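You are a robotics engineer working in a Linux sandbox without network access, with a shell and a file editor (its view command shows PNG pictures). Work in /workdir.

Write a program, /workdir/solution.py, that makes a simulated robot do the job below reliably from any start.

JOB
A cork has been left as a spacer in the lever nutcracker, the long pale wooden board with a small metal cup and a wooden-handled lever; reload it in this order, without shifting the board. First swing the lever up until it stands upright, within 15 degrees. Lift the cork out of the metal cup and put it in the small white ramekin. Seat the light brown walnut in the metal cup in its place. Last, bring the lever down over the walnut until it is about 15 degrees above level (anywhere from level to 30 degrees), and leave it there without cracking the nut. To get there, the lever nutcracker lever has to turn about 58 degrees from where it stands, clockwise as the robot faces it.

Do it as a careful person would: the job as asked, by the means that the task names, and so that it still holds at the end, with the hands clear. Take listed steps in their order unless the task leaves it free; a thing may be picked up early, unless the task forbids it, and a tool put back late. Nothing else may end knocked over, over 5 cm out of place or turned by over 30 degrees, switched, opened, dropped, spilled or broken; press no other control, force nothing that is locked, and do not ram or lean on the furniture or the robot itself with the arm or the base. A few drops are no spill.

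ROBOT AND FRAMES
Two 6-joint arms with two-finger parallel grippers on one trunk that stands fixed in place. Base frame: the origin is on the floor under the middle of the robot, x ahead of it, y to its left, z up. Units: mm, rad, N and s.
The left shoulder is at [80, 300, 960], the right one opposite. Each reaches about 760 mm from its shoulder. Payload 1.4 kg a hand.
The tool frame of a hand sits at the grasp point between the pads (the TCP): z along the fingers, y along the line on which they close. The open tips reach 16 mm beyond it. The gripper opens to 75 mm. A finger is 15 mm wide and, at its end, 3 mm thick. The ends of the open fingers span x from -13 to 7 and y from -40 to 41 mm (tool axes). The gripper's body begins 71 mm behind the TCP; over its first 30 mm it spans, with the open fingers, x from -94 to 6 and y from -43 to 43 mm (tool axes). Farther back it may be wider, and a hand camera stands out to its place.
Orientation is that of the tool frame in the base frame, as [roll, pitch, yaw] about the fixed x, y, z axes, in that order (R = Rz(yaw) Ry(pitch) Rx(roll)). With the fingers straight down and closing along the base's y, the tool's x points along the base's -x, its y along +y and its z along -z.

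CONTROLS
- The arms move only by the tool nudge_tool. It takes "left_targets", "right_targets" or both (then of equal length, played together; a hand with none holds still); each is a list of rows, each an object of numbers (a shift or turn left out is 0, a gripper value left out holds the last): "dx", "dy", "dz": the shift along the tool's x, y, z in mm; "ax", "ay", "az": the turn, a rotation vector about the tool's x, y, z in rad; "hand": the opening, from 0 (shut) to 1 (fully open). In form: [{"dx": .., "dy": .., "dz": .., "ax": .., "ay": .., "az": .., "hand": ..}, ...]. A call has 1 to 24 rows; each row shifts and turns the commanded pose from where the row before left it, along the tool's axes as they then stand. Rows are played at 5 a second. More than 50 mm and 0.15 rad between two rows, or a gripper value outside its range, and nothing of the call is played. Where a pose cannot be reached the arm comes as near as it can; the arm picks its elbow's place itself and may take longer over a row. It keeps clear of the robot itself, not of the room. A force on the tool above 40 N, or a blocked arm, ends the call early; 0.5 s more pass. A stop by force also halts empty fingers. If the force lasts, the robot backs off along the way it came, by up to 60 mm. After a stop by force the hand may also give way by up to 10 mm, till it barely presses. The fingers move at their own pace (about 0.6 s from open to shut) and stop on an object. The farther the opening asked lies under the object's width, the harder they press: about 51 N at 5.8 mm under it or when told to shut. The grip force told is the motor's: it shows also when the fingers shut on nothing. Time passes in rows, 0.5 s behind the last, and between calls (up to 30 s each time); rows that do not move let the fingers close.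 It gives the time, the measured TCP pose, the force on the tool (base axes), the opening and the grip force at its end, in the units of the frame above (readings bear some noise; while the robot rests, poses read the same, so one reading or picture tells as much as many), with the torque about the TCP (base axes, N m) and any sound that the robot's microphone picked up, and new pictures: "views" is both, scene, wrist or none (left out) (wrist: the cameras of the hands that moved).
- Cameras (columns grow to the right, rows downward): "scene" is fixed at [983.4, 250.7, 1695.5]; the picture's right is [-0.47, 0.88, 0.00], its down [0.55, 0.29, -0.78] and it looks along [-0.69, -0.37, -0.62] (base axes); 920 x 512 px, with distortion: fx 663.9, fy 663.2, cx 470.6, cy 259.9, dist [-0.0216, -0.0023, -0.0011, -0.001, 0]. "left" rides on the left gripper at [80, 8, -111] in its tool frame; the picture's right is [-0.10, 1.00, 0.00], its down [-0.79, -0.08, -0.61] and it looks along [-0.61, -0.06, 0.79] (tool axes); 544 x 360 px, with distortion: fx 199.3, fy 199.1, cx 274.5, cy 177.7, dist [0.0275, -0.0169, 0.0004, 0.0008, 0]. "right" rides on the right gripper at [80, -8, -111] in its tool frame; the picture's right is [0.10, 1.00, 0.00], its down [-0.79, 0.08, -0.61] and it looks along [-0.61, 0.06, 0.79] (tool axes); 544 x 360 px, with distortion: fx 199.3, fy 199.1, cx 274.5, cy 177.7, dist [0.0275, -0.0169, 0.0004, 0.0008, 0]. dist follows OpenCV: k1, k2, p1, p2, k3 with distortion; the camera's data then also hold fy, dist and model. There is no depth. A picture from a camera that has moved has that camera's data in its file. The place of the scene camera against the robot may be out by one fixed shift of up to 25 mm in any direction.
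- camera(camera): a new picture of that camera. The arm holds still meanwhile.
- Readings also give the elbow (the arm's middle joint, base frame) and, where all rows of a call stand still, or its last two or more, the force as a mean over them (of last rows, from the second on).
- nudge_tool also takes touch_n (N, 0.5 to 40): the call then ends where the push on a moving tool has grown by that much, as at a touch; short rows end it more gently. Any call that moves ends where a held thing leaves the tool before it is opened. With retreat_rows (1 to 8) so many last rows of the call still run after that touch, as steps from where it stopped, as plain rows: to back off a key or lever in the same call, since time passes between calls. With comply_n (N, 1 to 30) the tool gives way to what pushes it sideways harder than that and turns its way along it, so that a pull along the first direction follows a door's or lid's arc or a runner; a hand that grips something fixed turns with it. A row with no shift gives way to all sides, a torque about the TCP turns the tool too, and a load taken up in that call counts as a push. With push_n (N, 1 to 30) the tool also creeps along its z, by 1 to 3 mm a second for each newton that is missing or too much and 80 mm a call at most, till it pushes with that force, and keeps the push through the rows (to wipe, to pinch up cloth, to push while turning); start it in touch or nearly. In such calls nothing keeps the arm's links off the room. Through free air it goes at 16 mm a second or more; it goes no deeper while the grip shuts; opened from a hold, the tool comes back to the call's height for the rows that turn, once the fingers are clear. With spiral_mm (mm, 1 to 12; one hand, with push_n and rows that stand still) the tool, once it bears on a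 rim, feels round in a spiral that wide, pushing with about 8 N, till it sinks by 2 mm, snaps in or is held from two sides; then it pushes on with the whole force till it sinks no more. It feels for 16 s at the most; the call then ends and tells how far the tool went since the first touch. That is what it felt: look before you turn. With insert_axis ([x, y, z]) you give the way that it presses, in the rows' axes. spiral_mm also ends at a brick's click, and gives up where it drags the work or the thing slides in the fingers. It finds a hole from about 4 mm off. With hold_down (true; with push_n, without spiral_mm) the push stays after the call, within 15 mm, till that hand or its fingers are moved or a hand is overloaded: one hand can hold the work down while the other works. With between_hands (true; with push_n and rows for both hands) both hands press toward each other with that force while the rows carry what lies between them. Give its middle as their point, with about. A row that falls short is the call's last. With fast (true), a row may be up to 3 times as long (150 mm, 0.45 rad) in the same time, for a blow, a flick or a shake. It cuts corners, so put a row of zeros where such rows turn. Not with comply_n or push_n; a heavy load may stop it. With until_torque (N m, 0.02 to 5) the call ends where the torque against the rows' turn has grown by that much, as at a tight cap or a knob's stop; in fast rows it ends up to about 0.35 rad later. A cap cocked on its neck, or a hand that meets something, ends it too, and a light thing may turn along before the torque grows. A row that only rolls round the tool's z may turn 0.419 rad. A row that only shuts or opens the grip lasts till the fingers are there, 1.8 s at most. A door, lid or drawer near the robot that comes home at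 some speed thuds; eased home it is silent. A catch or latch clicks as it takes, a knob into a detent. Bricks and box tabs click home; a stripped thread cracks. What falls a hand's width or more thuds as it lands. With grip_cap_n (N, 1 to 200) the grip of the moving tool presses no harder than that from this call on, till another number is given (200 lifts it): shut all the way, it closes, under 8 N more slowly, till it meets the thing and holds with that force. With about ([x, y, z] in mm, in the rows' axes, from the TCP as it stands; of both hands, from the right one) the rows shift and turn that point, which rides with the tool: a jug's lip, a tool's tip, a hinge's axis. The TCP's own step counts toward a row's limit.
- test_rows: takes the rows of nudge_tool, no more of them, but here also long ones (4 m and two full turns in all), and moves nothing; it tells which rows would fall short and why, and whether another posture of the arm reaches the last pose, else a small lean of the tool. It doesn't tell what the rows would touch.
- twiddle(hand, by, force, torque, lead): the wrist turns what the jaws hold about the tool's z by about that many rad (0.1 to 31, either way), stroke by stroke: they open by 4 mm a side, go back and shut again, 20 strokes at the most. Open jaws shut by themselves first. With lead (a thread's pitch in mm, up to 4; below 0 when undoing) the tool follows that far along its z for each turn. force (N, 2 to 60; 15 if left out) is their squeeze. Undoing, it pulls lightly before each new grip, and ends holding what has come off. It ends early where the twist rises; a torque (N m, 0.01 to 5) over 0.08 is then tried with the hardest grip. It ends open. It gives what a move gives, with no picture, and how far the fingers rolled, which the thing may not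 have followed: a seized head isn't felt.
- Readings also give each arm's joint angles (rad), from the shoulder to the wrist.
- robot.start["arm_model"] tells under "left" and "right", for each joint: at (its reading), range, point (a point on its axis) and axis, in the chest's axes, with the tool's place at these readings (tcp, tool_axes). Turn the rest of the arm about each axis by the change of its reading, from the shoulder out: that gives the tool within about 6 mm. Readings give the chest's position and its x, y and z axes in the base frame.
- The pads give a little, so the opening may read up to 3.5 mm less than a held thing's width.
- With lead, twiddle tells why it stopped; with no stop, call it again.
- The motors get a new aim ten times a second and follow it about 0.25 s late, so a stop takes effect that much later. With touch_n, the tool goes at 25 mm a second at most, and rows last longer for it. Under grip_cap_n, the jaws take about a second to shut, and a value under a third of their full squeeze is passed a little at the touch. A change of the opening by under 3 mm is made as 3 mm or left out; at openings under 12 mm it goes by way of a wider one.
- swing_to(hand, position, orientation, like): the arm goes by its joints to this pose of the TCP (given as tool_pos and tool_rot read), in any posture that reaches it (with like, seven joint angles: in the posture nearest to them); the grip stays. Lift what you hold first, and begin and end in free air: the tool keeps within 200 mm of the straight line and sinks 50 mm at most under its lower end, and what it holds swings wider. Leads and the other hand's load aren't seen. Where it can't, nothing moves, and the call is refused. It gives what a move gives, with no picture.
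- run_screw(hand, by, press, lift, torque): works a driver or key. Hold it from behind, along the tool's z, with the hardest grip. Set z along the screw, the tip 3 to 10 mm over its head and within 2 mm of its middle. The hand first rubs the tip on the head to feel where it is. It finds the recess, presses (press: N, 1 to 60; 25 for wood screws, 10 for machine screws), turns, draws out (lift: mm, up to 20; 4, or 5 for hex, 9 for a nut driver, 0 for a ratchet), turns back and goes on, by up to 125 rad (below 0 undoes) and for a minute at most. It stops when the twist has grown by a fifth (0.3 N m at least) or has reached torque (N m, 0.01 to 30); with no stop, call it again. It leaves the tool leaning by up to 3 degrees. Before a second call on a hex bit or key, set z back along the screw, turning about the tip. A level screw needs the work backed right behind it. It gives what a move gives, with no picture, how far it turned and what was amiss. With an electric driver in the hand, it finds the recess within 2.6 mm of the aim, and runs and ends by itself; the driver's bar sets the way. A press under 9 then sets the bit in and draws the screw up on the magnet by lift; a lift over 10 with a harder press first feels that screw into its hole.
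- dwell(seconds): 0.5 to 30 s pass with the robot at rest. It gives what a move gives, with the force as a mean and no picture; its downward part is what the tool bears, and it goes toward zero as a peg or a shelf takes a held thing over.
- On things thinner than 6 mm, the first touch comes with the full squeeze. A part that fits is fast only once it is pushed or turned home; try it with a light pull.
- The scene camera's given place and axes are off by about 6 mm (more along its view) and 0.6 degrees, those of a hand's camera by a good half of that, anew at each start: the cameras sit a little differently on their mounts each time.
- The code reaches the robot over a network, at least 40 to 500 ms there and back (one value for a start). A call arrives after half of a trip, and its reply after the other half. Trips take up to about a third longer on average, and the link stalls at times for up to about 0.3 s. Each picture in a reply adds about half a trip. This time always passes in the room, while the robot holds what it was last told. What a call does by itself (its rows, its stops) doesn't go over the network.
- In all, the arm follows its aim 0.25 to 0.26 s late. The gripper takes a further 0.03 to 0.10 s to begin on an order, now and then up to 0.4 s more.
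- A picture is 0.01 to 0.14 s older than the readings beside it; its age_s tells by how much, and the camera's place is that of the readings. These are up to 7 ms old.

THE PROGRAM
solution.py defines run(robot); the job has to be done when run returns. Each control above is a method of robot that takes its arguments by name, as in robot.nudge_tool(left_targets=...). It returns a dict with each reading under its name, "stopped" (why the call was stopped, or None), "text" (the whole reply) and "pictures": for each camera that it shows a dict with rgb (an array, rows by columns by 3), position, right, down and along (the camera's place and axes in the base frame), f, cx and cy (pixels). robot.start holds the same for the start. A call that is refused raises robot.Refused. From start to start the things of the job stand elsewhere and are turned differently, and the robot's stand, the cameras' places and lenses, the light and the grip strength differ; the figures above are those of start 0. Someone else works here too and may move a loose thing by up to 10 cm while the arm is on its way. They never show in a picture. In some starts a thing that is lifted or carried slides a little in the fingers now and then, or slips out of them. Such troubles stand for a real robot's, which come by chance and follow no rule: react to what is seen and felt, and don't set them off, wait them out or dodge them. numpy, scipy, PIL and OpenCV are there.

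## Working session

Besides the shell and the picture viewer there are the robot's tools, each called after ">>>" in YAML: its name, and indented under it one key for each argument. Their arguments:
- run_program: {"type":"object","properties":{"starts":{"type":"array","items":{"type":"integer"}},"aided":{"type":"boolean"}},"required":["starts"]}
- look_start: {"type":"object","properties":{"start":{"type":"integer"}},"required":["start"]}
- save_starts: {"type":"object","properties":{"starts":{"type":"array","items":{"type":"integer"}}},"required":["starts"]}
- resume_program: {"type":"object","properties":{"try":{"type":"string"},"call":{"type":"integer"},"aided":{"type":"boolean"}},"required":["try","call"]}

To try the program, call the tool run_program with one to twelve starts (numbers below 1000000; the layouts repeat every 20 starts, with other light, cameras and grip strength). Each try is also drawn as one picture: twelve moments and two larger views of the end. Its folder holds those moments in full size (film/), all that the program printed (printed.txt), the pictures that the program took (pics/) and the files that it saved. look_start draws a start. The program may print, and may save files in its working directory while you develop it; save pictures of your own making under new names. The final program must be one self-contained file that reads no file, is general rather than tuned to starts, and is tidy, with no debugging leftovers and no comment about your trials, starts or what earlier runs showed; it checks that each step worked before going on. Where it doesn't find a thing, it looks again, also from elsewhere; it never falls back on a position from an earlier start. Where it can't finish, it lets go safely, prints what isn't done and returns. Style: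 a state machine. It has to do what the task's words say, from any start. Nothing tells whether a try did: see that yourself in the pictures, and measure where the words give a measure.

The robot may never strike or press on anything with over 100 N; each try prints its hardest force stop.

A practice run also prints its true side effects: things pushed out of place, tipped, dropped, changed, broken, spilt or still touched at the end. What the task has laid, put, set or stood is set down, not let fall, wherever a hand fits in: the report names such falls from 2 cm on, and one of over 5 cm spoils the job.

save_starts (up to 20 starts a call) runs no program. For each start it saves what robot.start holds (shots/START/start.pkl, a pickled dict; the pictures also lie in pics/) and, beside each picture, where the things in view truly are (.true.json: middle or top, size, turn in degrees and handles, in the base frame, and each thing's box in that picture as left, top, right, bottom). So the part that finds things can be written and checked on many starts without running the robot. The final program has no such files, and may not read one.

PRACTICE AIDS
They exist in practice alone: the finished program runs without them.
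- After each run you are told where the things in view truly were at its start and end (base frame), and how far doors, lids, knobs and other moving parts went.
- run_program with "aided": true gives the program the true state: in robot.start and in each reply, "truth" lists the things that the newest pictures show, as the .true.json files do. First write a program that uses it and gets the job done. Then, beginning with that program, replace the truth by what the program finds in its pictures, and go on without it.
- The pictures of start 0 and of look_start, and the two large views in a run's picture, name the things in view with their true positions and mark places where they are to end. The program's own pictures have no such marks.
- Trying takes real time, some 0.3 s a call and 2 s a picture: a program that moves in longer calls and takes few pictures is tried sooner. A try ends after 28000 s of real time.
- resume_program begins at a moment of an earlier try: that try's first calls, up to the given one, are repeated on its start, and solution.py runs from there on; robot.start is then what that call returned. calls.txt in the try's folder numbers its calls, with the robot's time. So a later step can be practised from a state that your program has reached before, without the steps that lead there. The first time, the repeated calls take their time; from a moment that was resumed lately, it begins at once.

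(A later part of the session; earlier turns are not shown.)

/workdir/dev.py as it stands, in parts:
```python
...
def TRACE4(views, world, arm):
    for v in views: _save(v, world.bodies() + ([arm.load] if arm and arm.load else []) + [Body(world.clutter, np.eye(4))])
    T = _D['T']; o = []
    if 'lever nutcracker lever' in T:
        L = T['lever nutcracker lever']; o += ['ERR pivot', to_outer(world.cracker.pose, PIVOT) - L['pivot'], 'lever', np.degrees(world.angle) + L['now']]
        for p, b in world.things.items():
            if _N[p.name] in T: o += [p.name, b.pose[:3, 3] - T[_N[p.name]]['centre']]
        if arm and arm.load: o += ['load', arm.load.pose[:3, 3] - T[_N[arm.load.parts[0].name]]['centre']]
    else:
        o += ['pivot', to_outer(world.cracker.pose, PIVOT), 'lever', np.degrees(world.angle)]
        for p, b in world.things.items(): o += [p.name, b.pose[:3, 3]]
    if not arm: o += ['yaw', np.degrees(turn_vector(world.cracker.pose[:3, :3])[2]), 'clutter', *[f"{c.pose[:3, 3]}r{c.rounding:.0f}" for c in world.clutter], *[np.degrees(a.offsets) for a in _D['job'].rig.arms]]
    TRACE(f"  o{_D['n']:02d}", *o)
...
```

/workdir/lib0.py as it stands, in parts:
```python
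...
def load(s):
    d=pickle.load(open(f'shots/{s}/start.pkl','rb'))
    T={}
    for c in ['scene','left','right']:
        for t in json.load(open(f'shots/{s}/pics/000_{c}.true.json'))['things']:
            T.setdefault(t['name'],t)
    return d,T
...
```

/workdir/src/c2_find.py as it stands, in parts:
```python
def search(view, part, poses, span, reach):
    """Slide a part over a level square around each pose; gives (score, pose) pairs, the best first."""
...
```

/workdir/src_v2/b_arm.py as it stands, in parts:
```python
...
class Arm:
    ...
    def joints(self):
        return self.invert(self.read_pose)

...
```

View /workdir/v/z.png

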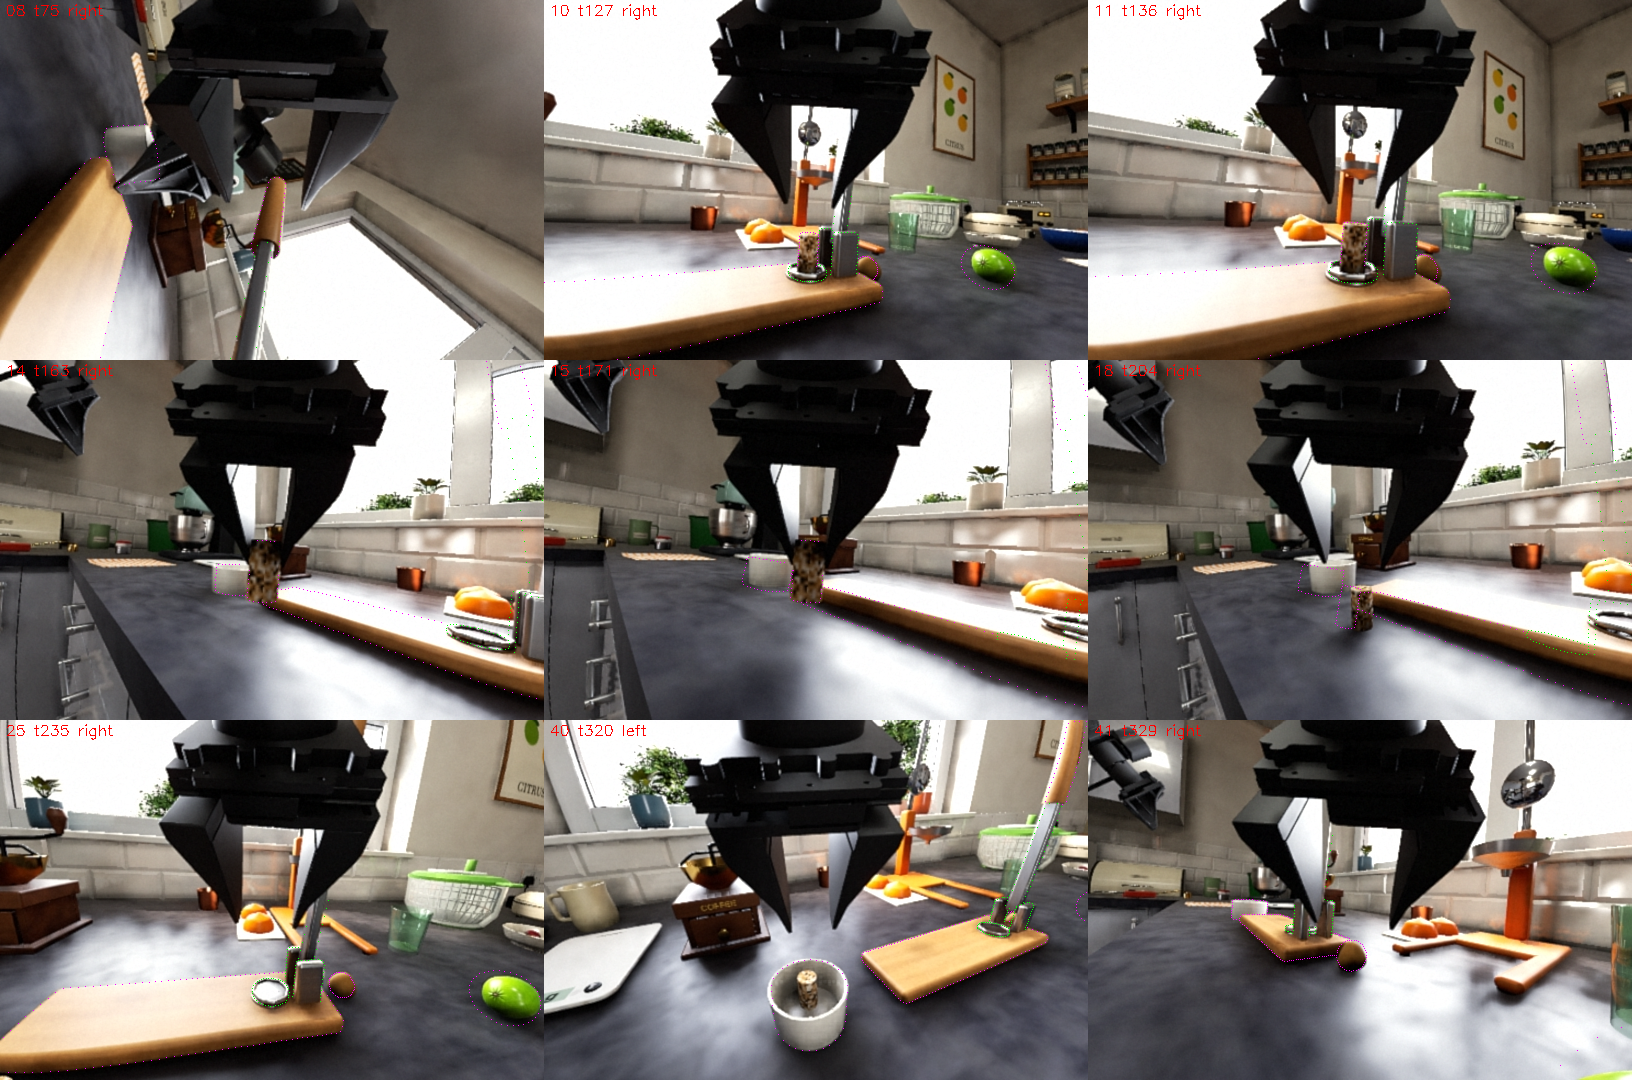

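```bash
cd /workdir && for s in 6 8; do ./lg $s | grep -E 'lever aim|held|hold|=====|board right' | cut -c1-125 | awk '/===== PICK/{exit} {print}' | tail -n +4; done; ./lg 6 | grep -E 'lever aim|held|hold|=====' | awk '/LOWER/{p=1} p' | cut -c1-125
```

```text
[34] hold [20.7 28.7 21.3] [-0.4  0.9  1.   0.6 -0.5 -0.6]
[62] held left [ -2.8   4.2 -10.7] pinch [560.7 -14.8 929.7] w 0.00 [1.9, -0.6, 23.2] cork=[560.0, -231.0, 955.0]/0 walnut=[3
[68] board right 0.85 33 [-14.5  -0.6  17.9] [ 2.2 -2.9  3.7] lever 28.73
[78]     .. lever aim 28.73 f 4.50 read 29.12 true -28.30 [560.0, -269.0, 970.0] 180.00 [-0.8, 0.2, 0.3]
[80]     .. lever aim 28.73 f 6.00 read 29.43 true -28.50 [560.0, -269.0, 970.0] 180.00 [-1.3, 2.0, -1.9]
[81]     .. lever aim 28.73 f 7.50 read 30.55 true -29.40 [560.0, -269.0, 970.0] 180.00 [-0.4, 2.1, -5.3]
[82]     .. lever aim 28.73 f 9.00 read 32.65 true -31.40 [560.0, -269.0, 970.0] 180.00 [-2.4, 1.5, -5.8]
[85]     .. lever aim 44.11 f 9.00 read 49.05 true -47.50 [560.0, -269.0, 970.0] 180.00 [-3.3, 3.2, -6.6]
[88]     .. lever aim 60.51 f 6.67 read 64.17 true -62.20 [560.0, -269.0, 970.0] -180.00 [-9.2, 2.1, -6.2]
[91]     .. lever aim 75.63 f 4.95 read 77.80 true -75.50 [561.0, -269.0, 970.0] -180.00 [-5.9, 4.7, -3.3]
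[94]     .. lever aim 88.09 f 3.92 read 90.37 true -87.50 [563.0, -269.0, 970.0] -179.00 [0.9, 3.4, -0.1]
[95]     .. lever aim 93.12 f 2.85 read 94.80 true -91.80 [566.0, -270.0, 970.0] -179.00 [-0.3, 1.0, 0.3]
[97]     .. lever aim 94.80 f 0.00 read 95.05 true -92.30 [568.0, -270.0, 970.0] -178.00 [0.1, 0.7, 0.4]
[37] hold [15.2 24.6 20.3] [-0.3  0.8  1.1  0.7 -0.5 -0.8]
[68] held left [-2.   3.7 -6.1] pinch [541.7  22.7 930.6] w 0.00 [1.6, 0.2, 24.5] cork=[560.0, -191.0, 955.0]/0 walnut=[579.0
[75] board right 0.89 42 [-3.8 -5.6 -2.9] [-0.6  0.9 -1.8] lever 30.01
[87]     .. lever aim 30.01 f 4.50 read 30.86 true -29.10 [560.0, -229.0, 970.0] 180.00 [-1.7, 0.5, -2.7]
[89]     .. lever aim 30.01 f 6.00 read 31.21 true -29.30 [560.0, -229.0, 970.0] 180.00 [-2.4, -0.7, -3.4]
[90]     .. lever aim 30.01 f 7.50 read 33.06 true -31.00 [560.0, -229.0, 970.0] 180.00 [-0.8, 1.6, -5.7]
[92]     .. lever aim 30.01 f 9.00 read 35.67 true -33.60 [560.0, -229.0, 970.0] 180.00 [0.1, 1.9, -2.4]
[95]     .. lever aim 47.12 f 9.00 read 53.15 true -51.60 [561.0, -229.0, 970.0] -180.00 [1.7, 4.9, -7.6]
[98]     .. lever aim 64.61 f 6.16 read 68.54 true -67.80 [562.0, -229.0, 970.0] -180.00 [2.1, 5.3, -3.6]
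[101]     .. lever aim 80.00 f 4.31 read 81.69 true -81.70 [563.0, -229.0, 970.0] -179.00 [4.0, 5.1, -3.9]
[103]     .. lever aim 89.65 f 3.51 read 91.33 true -91.80 [563.0, -229.0, 970.0] -179.00 [0.1, 3.0, -0.1]
[105]     .. lever aim 93.51 f 2.72 read 94.18 true -94.80 [563.0, -229.0, 970.0] -179.00 [3.7, 4.2, 0.6]
[107]     .. lever aim 94.18 f 0.00 read 93.68 true -94.80 [563.0, -229.0, 970.0] -179.00 [5.9, 1.4, 0.5]
[316] ===== LOWER_LEVER
[316] hold [12.1 21.3 24.8] [-0.4  0.8  1.1  0.4 -0.6 -0.9]
[337] held left [ -2.1   5.1 -11.2] pinch [561.5 -12.4 927.6] w 0.00 [-0.4, 0.2, 22.5] cork=[562.0, 120.0, 934.0]/0 walnut=[5
[354]     .. lever aim 92.56 f 4.50 read 91.91 true -93.00 [568.0, -270.0, 970.0] -178.00 [0.1, -3.6, 5.4]
[355]     .. lever aim 92.56 f 6.00 read 91.29 true -92.50 [568.0, -270.0, 970.0] -178.00 [1.4, -3.1, 5.1]
[357]     .. lever aim 92.56 f 7.50 read 89.64 true -90.90 [568.0, -270.0, 970.0] -178.00 [-2.0, -4.5, 7.5]
[358]     .. lever aim 92.56 f 9.00 read 87.99 true -89.50 [568.0, -270.0, 970.0] -178.00 [1.2, -4.3, 8.7]
[362]     .. lever aim 76.53 f 9.00 read 70.08 true -71.30 [568.0, -270.0, 970.0] -178.00 [-0.6, -2.4, 10.3]
[365]     .. lever aim 58.62 f 5.96 read 54.03 true -54.20 [568.0, -270.0, 970.0] -178.00 [-2.1, -1.9, 6.4]
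[368]     .. lever aim 42.57 f 3.79 read 40.18 true -39.60 [568.0, -270.0, 970.0] -178.00 [-3.0, -2.6, 4.8]
[371]     .. lever aim 28.72 f 2.67 read 27.63 true -26.50 [568.0, -270.0, 970.0] -178.00 [-6.1, -3.4, 3.1]
[373]     .. lever aim 20.08 f 2.15 read 20.20 true -18.80 [568.0, -270.0, 970.0] -178.00 [-5.0, -2.3, 2.9]
[375]     .. lever aim 17.11 f 2.21 read 17.29 true -15.70 [568.0, -270.0, 970.0] -178.00 [-5.5, -2.3, 3.2]
[376]     .. lever aim 17.29 f 0.00 read 17.40 true -15.60 [568.0, -270.0, 970.0] -178.00 [-3.5, -2.2, 1.3]
[387] ===== SURVEY
```

```bash
cd /workdir && cat > t_joint.py <<'E'
import pickle,sys,numpy as np,glob
np.set_printoptions(suppress=True,precision=1,linewidth=200,sign=' ',floatmode='fixed')
def J(p):
    f=open(p+'/joints.pkl','rb');o=[]
    while True:
        try:o.append(pickle.load(f))
        except EOFError:return o
if __name__=='__main__':
  last={}
  for n,t,side,who,cmd,q,w,pose,goal in J(sys.argv[1]):
    if float(sys.argv[2])<=t<=float(sys.argv[3]):
        print(f"{t:.0f} {side[0]} {who[:6]:6s} lead",(cmd-q)*1000,'moved',(q-last[side])*1000, *(('lag',(w-q)*1000) if w is not None else ()),*(((pose-goal)[:3,3],) if goal is not None else ()))
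    last[side]=q
E
./lgs 17 | grep -E '\] (at|gripped|down|released) ' | cut -c1-50; python t_joint.py runs/012_start17 160 186
```

```text
[171] at right [-0.4 -0.7 -0.3] pinch [ 653.1 -154
[174] gripped right [ 0.3 -0.5  2.8] pinch [ 653.8
[214] down right [0.9 0.8 1.1] pinch [551.6  90.8 
[217] released right [0.8 0.6 1. ] pinch [551.5  9
[268] at left [ 0.6 -0.9  0.5] pinch [549.3  85.4 
[272] gripped left [ 0.6 -0.9  0.5] pinch [549.3  
[309] down left [ 1.1 -0.6 -0.6] pinch [580.8 210.
[312] released left [ 1.2 -0.4 -0.6] pinch [580.9 
[362] at right [-0.6  0.1  0.8] pinch [ 564.7 -295
[366] gripped right [-0.6  0.   0.8] pinch [ 564.7
[408] down right [ 2.6  2.2 -1.8] pinch [ 656.5 -1
[411] released right [ 4.9  4.1 -0. ] pinch [ 658.
161 r settle lead [ -1.2  19.0 -24.5  14.2   1.4   4.7] moved [ 1.3  4.8 -8.8 -3.7 -1.2  4.4] lag [ 0.9  0.7  6.2  2.3 -3.4  1.0] [ 1.3  0.4  2.8]
163 r straig lead [ -0.7  -8.9 -19.1   8.8  -4.3   4.0] moved [  1.6   3.6 107.6 -82.8   0.9  -3.1] [ -1.6   0.3 -11.6]
165 r settle lead [ -2.3  -9.9 -22.8   3.9  -6.3   4.5] moved [ -3.6  -8.0 -20.8  16.8  -2.4   4.3] lag [ 2.9 -0.9  1.7 -8.0 -1.9 -0.3] [-0.5 -1.8 -1.0]
166 r settle lead [ -0.4 -10.2 -11.0  -2.6  -7.8   2.7] moved [  1.0  -0.6 -10.1  -1.5  -0.4   1.1] lag [ 1.9 -0.3 11.8 -6.5 -1.5 -1.4] [ 1.1 -0.5  3.3]
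168 r settle lead [ -0.6   3.7 -10.4   5.3  -6.8   3.4] moved [  2.1   0.5  11.1 -14.4  -2.6  -2.1] lag [-0.2 -0.8  0.6  7.9  1.1  0.7] [ 1.2  0.5  0.8]
170 r settle lead [  0.1 -10.4  -7.5  -2.6   2.0   1.5] moved [-1.8 -0.3 -2.6 15.7  3.9  3.1] lag [ 1.6 -0.5  3.2 -7.8 -2.8 -2.4] [-0.4 -0.7 -0.3]
173 r finger lead [ -0.1 -10.8   2.4  -7.1   3.6   1.7] moved [ 0.2  0.4 -9.9  4.5 -1.6 -0.2]
177 r straig lead [  0.7  12.1 -10.8  -0.5  -2.3  -1.0] moved [  0.7  -2.7 -90.0  91.8   1.0  -1.2] [-1.7 -0.9  2.7]
179 r straig lead [  5.6 -16.3   7.1  -3.0  -7.4   2.9] moved [ 51.7 -71.0  92.6  35.0 -35.1  55.2] [ 2.1 -1.5 -7.3]
184 r swing  lead [  4.2 -18.3  13.7 -19.4   3.3  -5.1] moved [ 185.3 -330.1  512.8 -342.7  871.8 -675.7]
```

```bash
cd /workdir && cat > t_lev.py <<'E'
from t_joint import *
import re
for p in sys.argv[1:]:
  print(p)
  L=[l for l in open(p+'/log.txt') if 'lever aim' in l];i=0;last=None;prev=None
  for n,t,side,who,cmd,q,w,pose,goal in J(p):
    if side!='right':continue
    if who=='push':
        m=re.search(r'f (\S+) read (\S+) true (\S+) \[(\S+),.*(\[.*\])',L[i]);i+=1
        if prev!='push': x0=lp[0,3];print('  grip q',np.round(last*10),'lead',(lc-last)*1000)
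        if np.abs(q-last).max()>.04 or float(m[1])==0: print(f"   f{m[1]:>5s} ang {m[3]} piv {m[4]} dx {pose[0,3]-x0:5.1f} lead",(cmd-q)[:3]*1000,'moved',np.round((q-last)*1000).astype(int),m[5])
    last=q;prev=who;lp=pose;lc=cmd
E
python t_lev.py runs/012_start6 runs/012_start8 runs/012_start3 runs/012_start17 | cut -c1-150
```

```text
runs/012_start6
  grip q [  6.0   4.0  19.0  -8.0  -5.0 -11.0] lead [ -2.6 -14.1  -7.1   4.8   2.7  10.9]
   f 9.00 ang -47.50 piv 560.0 dx  -1.1 lead [-30.8 -41.6 -44.1] moved [ -73 -136   -5  116   30  270] [-3.3, 3.2, -6.6]
   f 6.67 ang -62.20 piv 560.0 dx  -1.8 lead [-32.9 -19.4 -35.6] moved [-109 -122   -8  151   95  274] [-9.2, 2.1, -6.2]
   f 4.95 ang -75.50 piv 561.0 dx   0.1 lead [-28.7  -7.7 -22.2] moved [-135  -75   -8  101  147  250] [-5.9, 4.7, -3.3]
   f 3.92 ang -87.50 piv 563.0 dx   2.1 lead [-20.8  -2.7  -9.6] moved [-132  -31   -1   40  130  223] [0.9, 3.4, -0.1]
   f 2.85 ang -91.80 piv 566.0 dx   2.5 lead [-15.3  -0.5  -5.1] moved [-53  -6   2  10  63  82] [-0.3, 1.0, 0.3]
   f 0.00 ang -92.30 piv 568.0 dx   2.9 lead [-5.9 -2.4 -5.3] moved [-10   1   1  -2  24  11] [0.1, 0.7, 0.4]
  grip q [  1.0   2.0  21.0 -11.0  -1.0  -0.0] lead [  2.8 -15.5   7.9   4.0   6.6   0.9]
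   f 9.00 ang -71.30 piv 568.0 dx  -1.8 lead [ 21.1  63.8  56.3] moved [ 124   28   -6    5   29 -325] [-0.6, -2.4, 10.3]
   f 5.96 ang -54.20 piv 568.0 dx  -4.3 lead [  6.4  44.2  31.0] moved [ 110   60   -5   -1   -2 -311] [-2.1, -1.9, 6.4]
   f 3.79 ang -39.60 piv 568.0 dx  -5.9 lead [  3.6  31.5  12.4] moved [  77   77   -2   -6  -10 -259] [-3.0, -2.6, 4.8]
   f 2.67 ang -26.50 piv 568.0 dx  -6.2 lead [  2.2  21.9   5.6] moved [  49   87   -1  -11   -8 -223] [-6.1, -3.4, 3.1]
   f 2.15 ang -18.80 piv 568.0 dx  -6.2 lead [  3.0  22.3   3.2] moved [  19   55    0   -5   -1 -127] [-5.0, -2.3, 2.9]
   f 2.21 ang -15.70 piv 568.0 dx  -5.9 lead [  4.3  23.4   4.0] moved [  4  20   0   3   1 -49] [-5.5, -2.3, 3.2]
   f 0.00 ang -15.60 piv 568.0 dx  -5.9 lead [-0.2  4.7 -6.7] moved [ 1  2  0 -6 -6 -2] [-3.5, -2.2, 1.3]
runs/012_start8
  grip q [  5.0   5.0  20.0 -11.0  -1.0 -11.0] lead [-3.8 -1.8  8.9  2.1  0.7  4.9]
   f 9.00 ang -51.60 piv 561.0 dx   1.6 lead [-31.0 -49.0 -23.1] moved [ -66 -101   13  -18  -46  267] [1.7, 4.9, -7.6]
   f 6.16 ang -67.80 piv 562.0 dx   1.9 lead [-28.3 -29.4  -6.2] moved [-95 -93  29  16  -3 283] [2.1, 5.3, -3.6]
   f 4.31 ang -81.70 piv 563.0 dx   3.5 lead [-26.2 -24.2   8.6] moved [-103  -55   27   11   10  268] [4.0, 5.1, -3.9]
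   f 3.51 ang -91.80 piv 563.0 dx   4.3 lead [-20.9 -19.5  14.0] moved [-76 -25  21   6  -4 194] [0.1, 3.0, -0.1]
   f 2.72 ang -94.80 piv 563.0 dx   4.6 lead [-21.6 -19.1  17.0] moved [-25  -5   7   2   6  61] [3.7, 4.2, 0.6]
   f 0.00 ang -94.80 piv 563.0 dx   3.9 lead [ -7.2 -13.9  14.4] moved [-3 -6  3  7 18  8] [5.9, 1.4, 0.5]
runs/012_start3
  grip q [  8.0   4.0  21.0 -10.0  -5.0 -12.0] lead [ 2.7  9.9  6.8 -7.0 -4.3 -0.0]
   f 9.00 ang -50.60 piv 510.0 dx   1.6 lead [-26.9 -44.2 -21.2] moved [ -64 -144   21   48  -29  259] [-2.7, 3.4, -7.0]
   f 5.96 ang -66.20 piv 510.0 dx   1.4 lead [-27.5 -25.5  -6.6] moved [-102 -147   48   90   51  285] [-0.2, 5.9, -2.7]
   f 4.08 ang -79.80 piv 510.0 dx   1.5 lead [-29.3 -15.0   2.5] moved [-118 -106   49   61   71  268] [-3.5, 3.0, -1.9]
   f 3.19 ang -90.00 piv 510.0 dx   1.5 lead [-18.2  -2.6   1.4] moved [-100  -59   40   26   58  201] [-0.6, 3.0, -1.2]
   f 2.16 ang -93.50 piv 511.0 dx   1.9 lead [-16.9  -3.7   3.6] moved [-36 -14  14   2  22  70] [-2.7, 1.8, -2.3]
   f 0.00 ang -94.00 piv 511.0 dx   2.5 lead [-12.2  -6.5   7.7] moved [-9 -2  1  3 17 16] [-0.6, 0.0, 0.7]
  grip q [  3.0   0.0  23.0 -13.0  -3.0  -1.0] lead [-0.7  4.0  5.7 -3.9 11.5  1.2]
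   f10.50 ang -72.70 piv 512.0 dx   1.0 lead [ 23.2  64.9  80.2] moved [ 132   70  -59   27   45 -322] [4.0, -0.7, 12.1]
   f 6.89 ang -55.10 piv 511.0 dx   0.2 lead [ 10.6  40.7  50.1] moved [ 114  103  -51    7   -7 -306] [0.8, -0.6, 7.4]
   f 4.38 ang -40.30 piv 511.0 dx  -0.4 lead [ 11.0  26.2  26.5] moved [  73  106  -34    5   -3 -245] [1.0, -0.9, 3.9]
   f 3.01 ang -27.30 piv 511.0 dx  -0.9 lead [  7.9  19.1  18.1] moved [  48  101  -24    5  -14 -204] [0.6, -1.1, 7.6]
   f 2.43 ang -19.70 piv 511.0 dx  -1.2 lead [  7.6  19.9  13.9] moved [  18   58   -8    4    1 -111] [0.2, -2.0, 3.6]
   f 0.00 ang -16.90 piv 511.0 dx  -0.8 lead [ 3.2  3.4  5.9] moved [ 1  2 -2 -2 -6 -3] [-1.9, -2.7, 1.1]
runs/012_start17
  grip q [  5.0   7.0  16.0 -10.0  -2.0 -11.0] lead [ 4.5 -1.6  5.7 11.1 -1.3 -1.0]
   f 9.00 ang -45.30 piv 660.0 dx   2.4 lead [-38.4 -62.3 -30.1] moved [-40 -73  16 -36 -44 224] [-1.0, 4.4, -6.4]
   f 7.31 ang -59.10 piv 660.0 dx   2.6 lead [-41.4 -45.5 -14.5] moved [-58 -75  34 -14 -24 232] [5.9, 8.4, -3.1]
   f 6.14 ang -72.60 piv 660.0 dx   2.8 lead [-39.0 -31.0  -5.5] moved [-70 -63  43 -12 -15 233] [3.9, 6.8, -0.9]
   f 5.29 ang -86.50 piv 660.0 dx   2.9 lead [-27.8 -14.4  -2.8] moved [-84 -53  50  -7 -15 255] [1.8, 4.2, -0.1]
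   f 4.06 ang -92.00 piv 660.0 dx   3.0 lead [-20.8 -13.4   0.1] moved [-33 -12  20  -9  -8  99] [1.0, 2.2, -1.0]
   f 0.00 ang -92.90 piv 660.0 dx   2.6 lead [ -2.0 -13.2   4.3] moved [-3 -4  3  4  5 19] [8.9, 2.8, 0.0]
  grip q [  2.0   5.0  17.0 -12.0  -2.0   0.0] lead [ -0.2  10.9 -12.7   8.3  10.4   3.6]
   f12.00 ang -72.10 piv 660.0 dx  -1.0 lead [  36.5  103.1   85.7] moved [ 108   46  -54   50   76 -328] [3.5, -3.5, 14.9]
   f 7.22 ang -54.60 piv 660.0 dx  -1.8 lead [ 11.5  65.9  45.4] moved [  88   74  -57   39   14 -316] [1.6, -0.6, 9.0]
   f 4.83 ang -40.70 piv 660.0 dx  -2.1 lead [  7.7  43.0  26.1] moved [  55   76  -36   23   13 -247] [-0.5, -1.9, 3.2]
   f 3.91 ang -28.40 piv 660.0 dx  -2.9 lead [  4.8  36.3  18.1] moved [  35   67  -18   28   15 -200] [-2.5, -2.2, 4.0]
   f 3.55 ang -22.10 piv 660.0 dx  -3.1 lead [  5.0  38.4  15.2] moved [  11   33   -5   17   13 -100] [-1.7, -0.9, 1.6]
   f 3.68 ang -19.30 piv 660.0 dx  -3.1 lead [  3.9  35.3  17.1] moved [  4  17  -3   6   4 -45] [0.0, 0.0, 3.6]
   f 0.00 ang -19.20 piv 660.0 dx  -2.4 lead [ 1.7  9.8 -3.9] moved [-3 -3  0 -1 -2 -3] [-5.3, -2.6, 2.4]
```

```bash
cd /workdir && cat > t_obs.py <<'E'
import re,sys,glob,numpy as np
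np.set_printoptions(suppress=True,precision=1,linewidth=200,sign=' ',floatmode='fixed')
from collections import defaultdict
D=defaultdict(list)
for p in sys.argv[1:]:
    st=None
    for l in open(p+'/log.txt'):
        if '=====' in l: st=l.split()[-1];k=0
        m=re.match(r'\[(\d+)\] board (\w+) (\S+) (\d+) \[(.*?)\] \[(.*?)\]',l)
        if m and not('start8' in p and int(m[1])>330): D[st,k].append([float(m[3]),int(m[4])]+[float(x) for x in (m[5]+' '+m[6]).split()]);k+=1
for k,v in D.items():
    v=np.array(v);print(k,len(v),'score min %.2f'%v[:,0].min(),'n',np.median(v[:,1]),'rms',np.sqrt((v[:,2:]**2).mean(0)),'max',np.abs(v[:,2:]).max(0))
print(np.array(D['RAISE_LEVER',1]))
E
python t_obs.py runs/01[012]_*; grep -h "ERR pivot.*yaw" runs/01[12]_*/log.txt | grep o05 | sed 's/ERR pivot//; s/lever.*yaw/yaw/; s/clutter.*r[0-9][0-9]//'
```

```text
('RAISE_LEVER', 0) 11 score min 0.71 n 107.0 rms [ 3.5  5.0  3.9  1.0  0.2  0.8] max [ 6.1  7.8  7.5  1.7  0.5  1.6]
('RAISE_LEVER', 1) 11 score min 0.85 n 41.0 rms [ 9.7  5.2  6.8  1.2  1.1  2.2] max [ 16.3  10.9  17.9   2.2   2.9   4.7]
('RAISE_LEVER', 2) 11 score min 0.58 n 108.0 rms [ 1.1  1.0  0.8  0.3  0.4  0.7] max [ 1.9  1.5  1.7  0.8  0.7  1.6]
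('PICK', 0) 29 score min 0.63 n 60.0 rms [ 3.2  2.3  3.3  0.5  0.9  0.7] max [  7.5   6.4  10.5   1.4   2.8   1.9]
('PICK', 1) 28 score min 0.66 n 55.5 rms [ 1.6  1.8  1.3  0.5  0.4  0.3] max [ 4.5  6.1  3.6  1.3  1.7  0.6]
('PUT', 0) 27 score min 0.66 n 75.0 rms [ 2.6  2.2  2.7  0.7  0.8  0.4] max [ 6.5  4.9  5.5  1.8  3.2  1.2]
('PUT', 1) 27 score min 0.84 n 69.0 rms [ 2.9  3.4  1.4  1.3  0.8  0.6] max [ 13.3  12.9   3.0   6.0   3.8   2.5]
('PUT', 2) 26 score min 0.51 n 84.5 rms [ 2.6  2.6  2.8  0.7  1.0  1.0] max [  9.8   8.9  12.3   2.8   4.5   3.5]
('SURVEY', 0) 3 score min 0.98 n 84.0 rms [ 2.0  2.1  1.7  0.5  0.4  0.3] max [ 2.9  3.3  1.9  0.7  0.5  0.3]
('LOWER_LEVER', 0) 10 score min 0.69 n 100.0 rms [ 2.8  2.3  2.4  0.6  0.6  0.3] max [ 5.4  4.9  5.2  1.1  1.3  0.7]
('LOWER_LEVER', 1) 10 score min 0.00 n 0.0 rms [ 2.6  2.4  3.8  0.3  0.9  0.8] max [ 6.0  6.3  9.2  0.4  1.4  1.9]
('LOWER_LEVER', 2) 10 score min 0.52 n 96.0 rms [ 1.4  1.0  1.5  0.6  0.5  0.7] max [ 2.8  1.8  2.7  1.0  1.0  1.1]
('RAISE_LEVER', 3) 1 score min 0.58 n 99.0 rms [ 0.4  1.5  0.4  0.1  0.1  0.5] max [ 0.4  1.5  0.4  0.1  0.1  0.5]
('RAISE_LEVER', 4) 1 score min 0.58 n 99.0 rms [ 0.4  1.5  0.4  0.1  0.1  0.5] max [ 0.4  1.5  0.4  0.1  0.1  0.5]
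('LOWER_LEVER', 3) 1 score min 0.52 n 109.0 rms [ 2.8  1.8  0.4  0.7  0.0  0.1] max [ 2.8  1.8  0.4  0.7  0.0  0.1]
('LOWER_LEVER', 4) 1 score min 0.52 n 109.0 rms [ 2.7  1.8  0.3  0.7  0.0  0.1] max [ 2.7  1.8  0.3  0.7  0.0  0.1]
('PUT', 3) 1 score min 0.51 n 73.0 rms [ 5.8  1.1  1.0  0.9  1.2  3.5] max [ 5.8  1.1  1.0  0.9  1.2  3.5]
('PUT', 4) 1 score min 0.94 n 71.0 rms [ 0.7  1.7  0.3  0.8  0.5  0.8] max [ 0.7  1.7  0.3  0.8  0.5  0.8]
('SURVEY', 1) 1 score min 0.92 n 104.0 rms [ 3.5  0.3  7.0  0.0  0.0  0.6] max [ 3.5  0.3  7.0  0.0  0.0  0.6]
[[  0.9  41.0  16.3   0.3   7.0   0.7   1.8  -4.7]
 [  0.9  38.0   8.3  -0.6   3.3  -1.3   0.4  -0.8]
 [  1.0  39.0   2.0  -2.0   4.8  -1.4   0.2  -0.7]
 [  0.9  38.0   9.4 -10.4   6.1  -1.7   0.2  -2.2]
 [  0.9  42.0  -7.8  -3.1  -0.6  -0.8   0.3  -1.3]
 [  1.0  41.0 -13.9  -0.1  -4.2  -1.0   0.4   1.0]
 [  0.9  52.0  -2.4  -3.1   1.2  -0.7   0.5  -0.4]
 [  1.0  38.0   8.8 -10.9   5.8  -1.6  -0.1  -1.9]
 [  0.9  48.0  -7.1  -3.3   2.6   0.1   0.6   0.5]
 [  0.8  33.0 -14.5  -0.6  17.9   2.2  -2.9   3.7]
 [  0.9  42.0  -3.8  -5.6  -2.9  -0.6   0.9  -1.8]]
[35]   o05  [ 2.1 -1.   3. ] yaw 0.59  [-0.6  0.7 -0.6  0.4  1.3  0.6] [ 0.4  0.2  0.4  0.5 -1.5  1.6]
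[40]   o05  [-1.1 -1.4  1.7] yaw 0.71  [-0.  -0.6  0.3 -0.7 -0.8  0.1] [-0.3  1.1 -0.3  1.2  0.5  0.5]
[42]   o05  [-3.7 -1.4  2.7] yaw 0.25  [-0.4  1.2 -1.8  1.6 -0.5  0.9] [ 0.7  2.  -1.4  2.6 -0.5 -0.5]
[38]   o05  [-1.8 -3.4  0.3] yaw 0.14  [-0.4  1.5 -0.4  1.1  1.5 -1.1] [-0.3 -0.7 -0.3  0.   0.4 -0.6]
[34]   o05  [ 1.8 -2.7 -2.4] yaw 0.74  [-0.5  1.5 -1.6  2.   2.  -1.3] [-0.8 -1.   0.2 -1.   0.1  1.1]
[36]   o05  [ 0.3 -2.  -0.6] yaw 0.15  [-0.2 -1.1  1.4 -2.3 -0.   0.3] [-0.9  0.1  0.1  0.3  1.6  0.1]
[42]   o05  [-4.1 -1.4  2.4] yaw 0.28  [-0.3  1.4 -2.2  1.9 -0.5  0.8] [ 0.7  2.1 -1.6  2.8 -0.5 -0.6]
[32]   o05  [ 1.8 -0.5 -1.8] yaw 0.59  [-0.1 -1.8  1.5 -2.3 -0.7  3. ] [-0.9  0.7 -0.3  0.4  1.1  1.3]
[34]   o05  [5.5 1.4 0.3] yaw 1.05  [-0.6  1.  -0.7  0.6  0.5  3.5] [-1.4  1.  -1.6  2.2  3.2  1.2]
[37]   o05  [ 1.7 -1.5 -2.7] yaw 0.11  [-1.8 -0.9  1.  -1.7  2.7 -0.2] [ 0.9 -1.9  1.1 -2.1 -0.4 -1.5]
```

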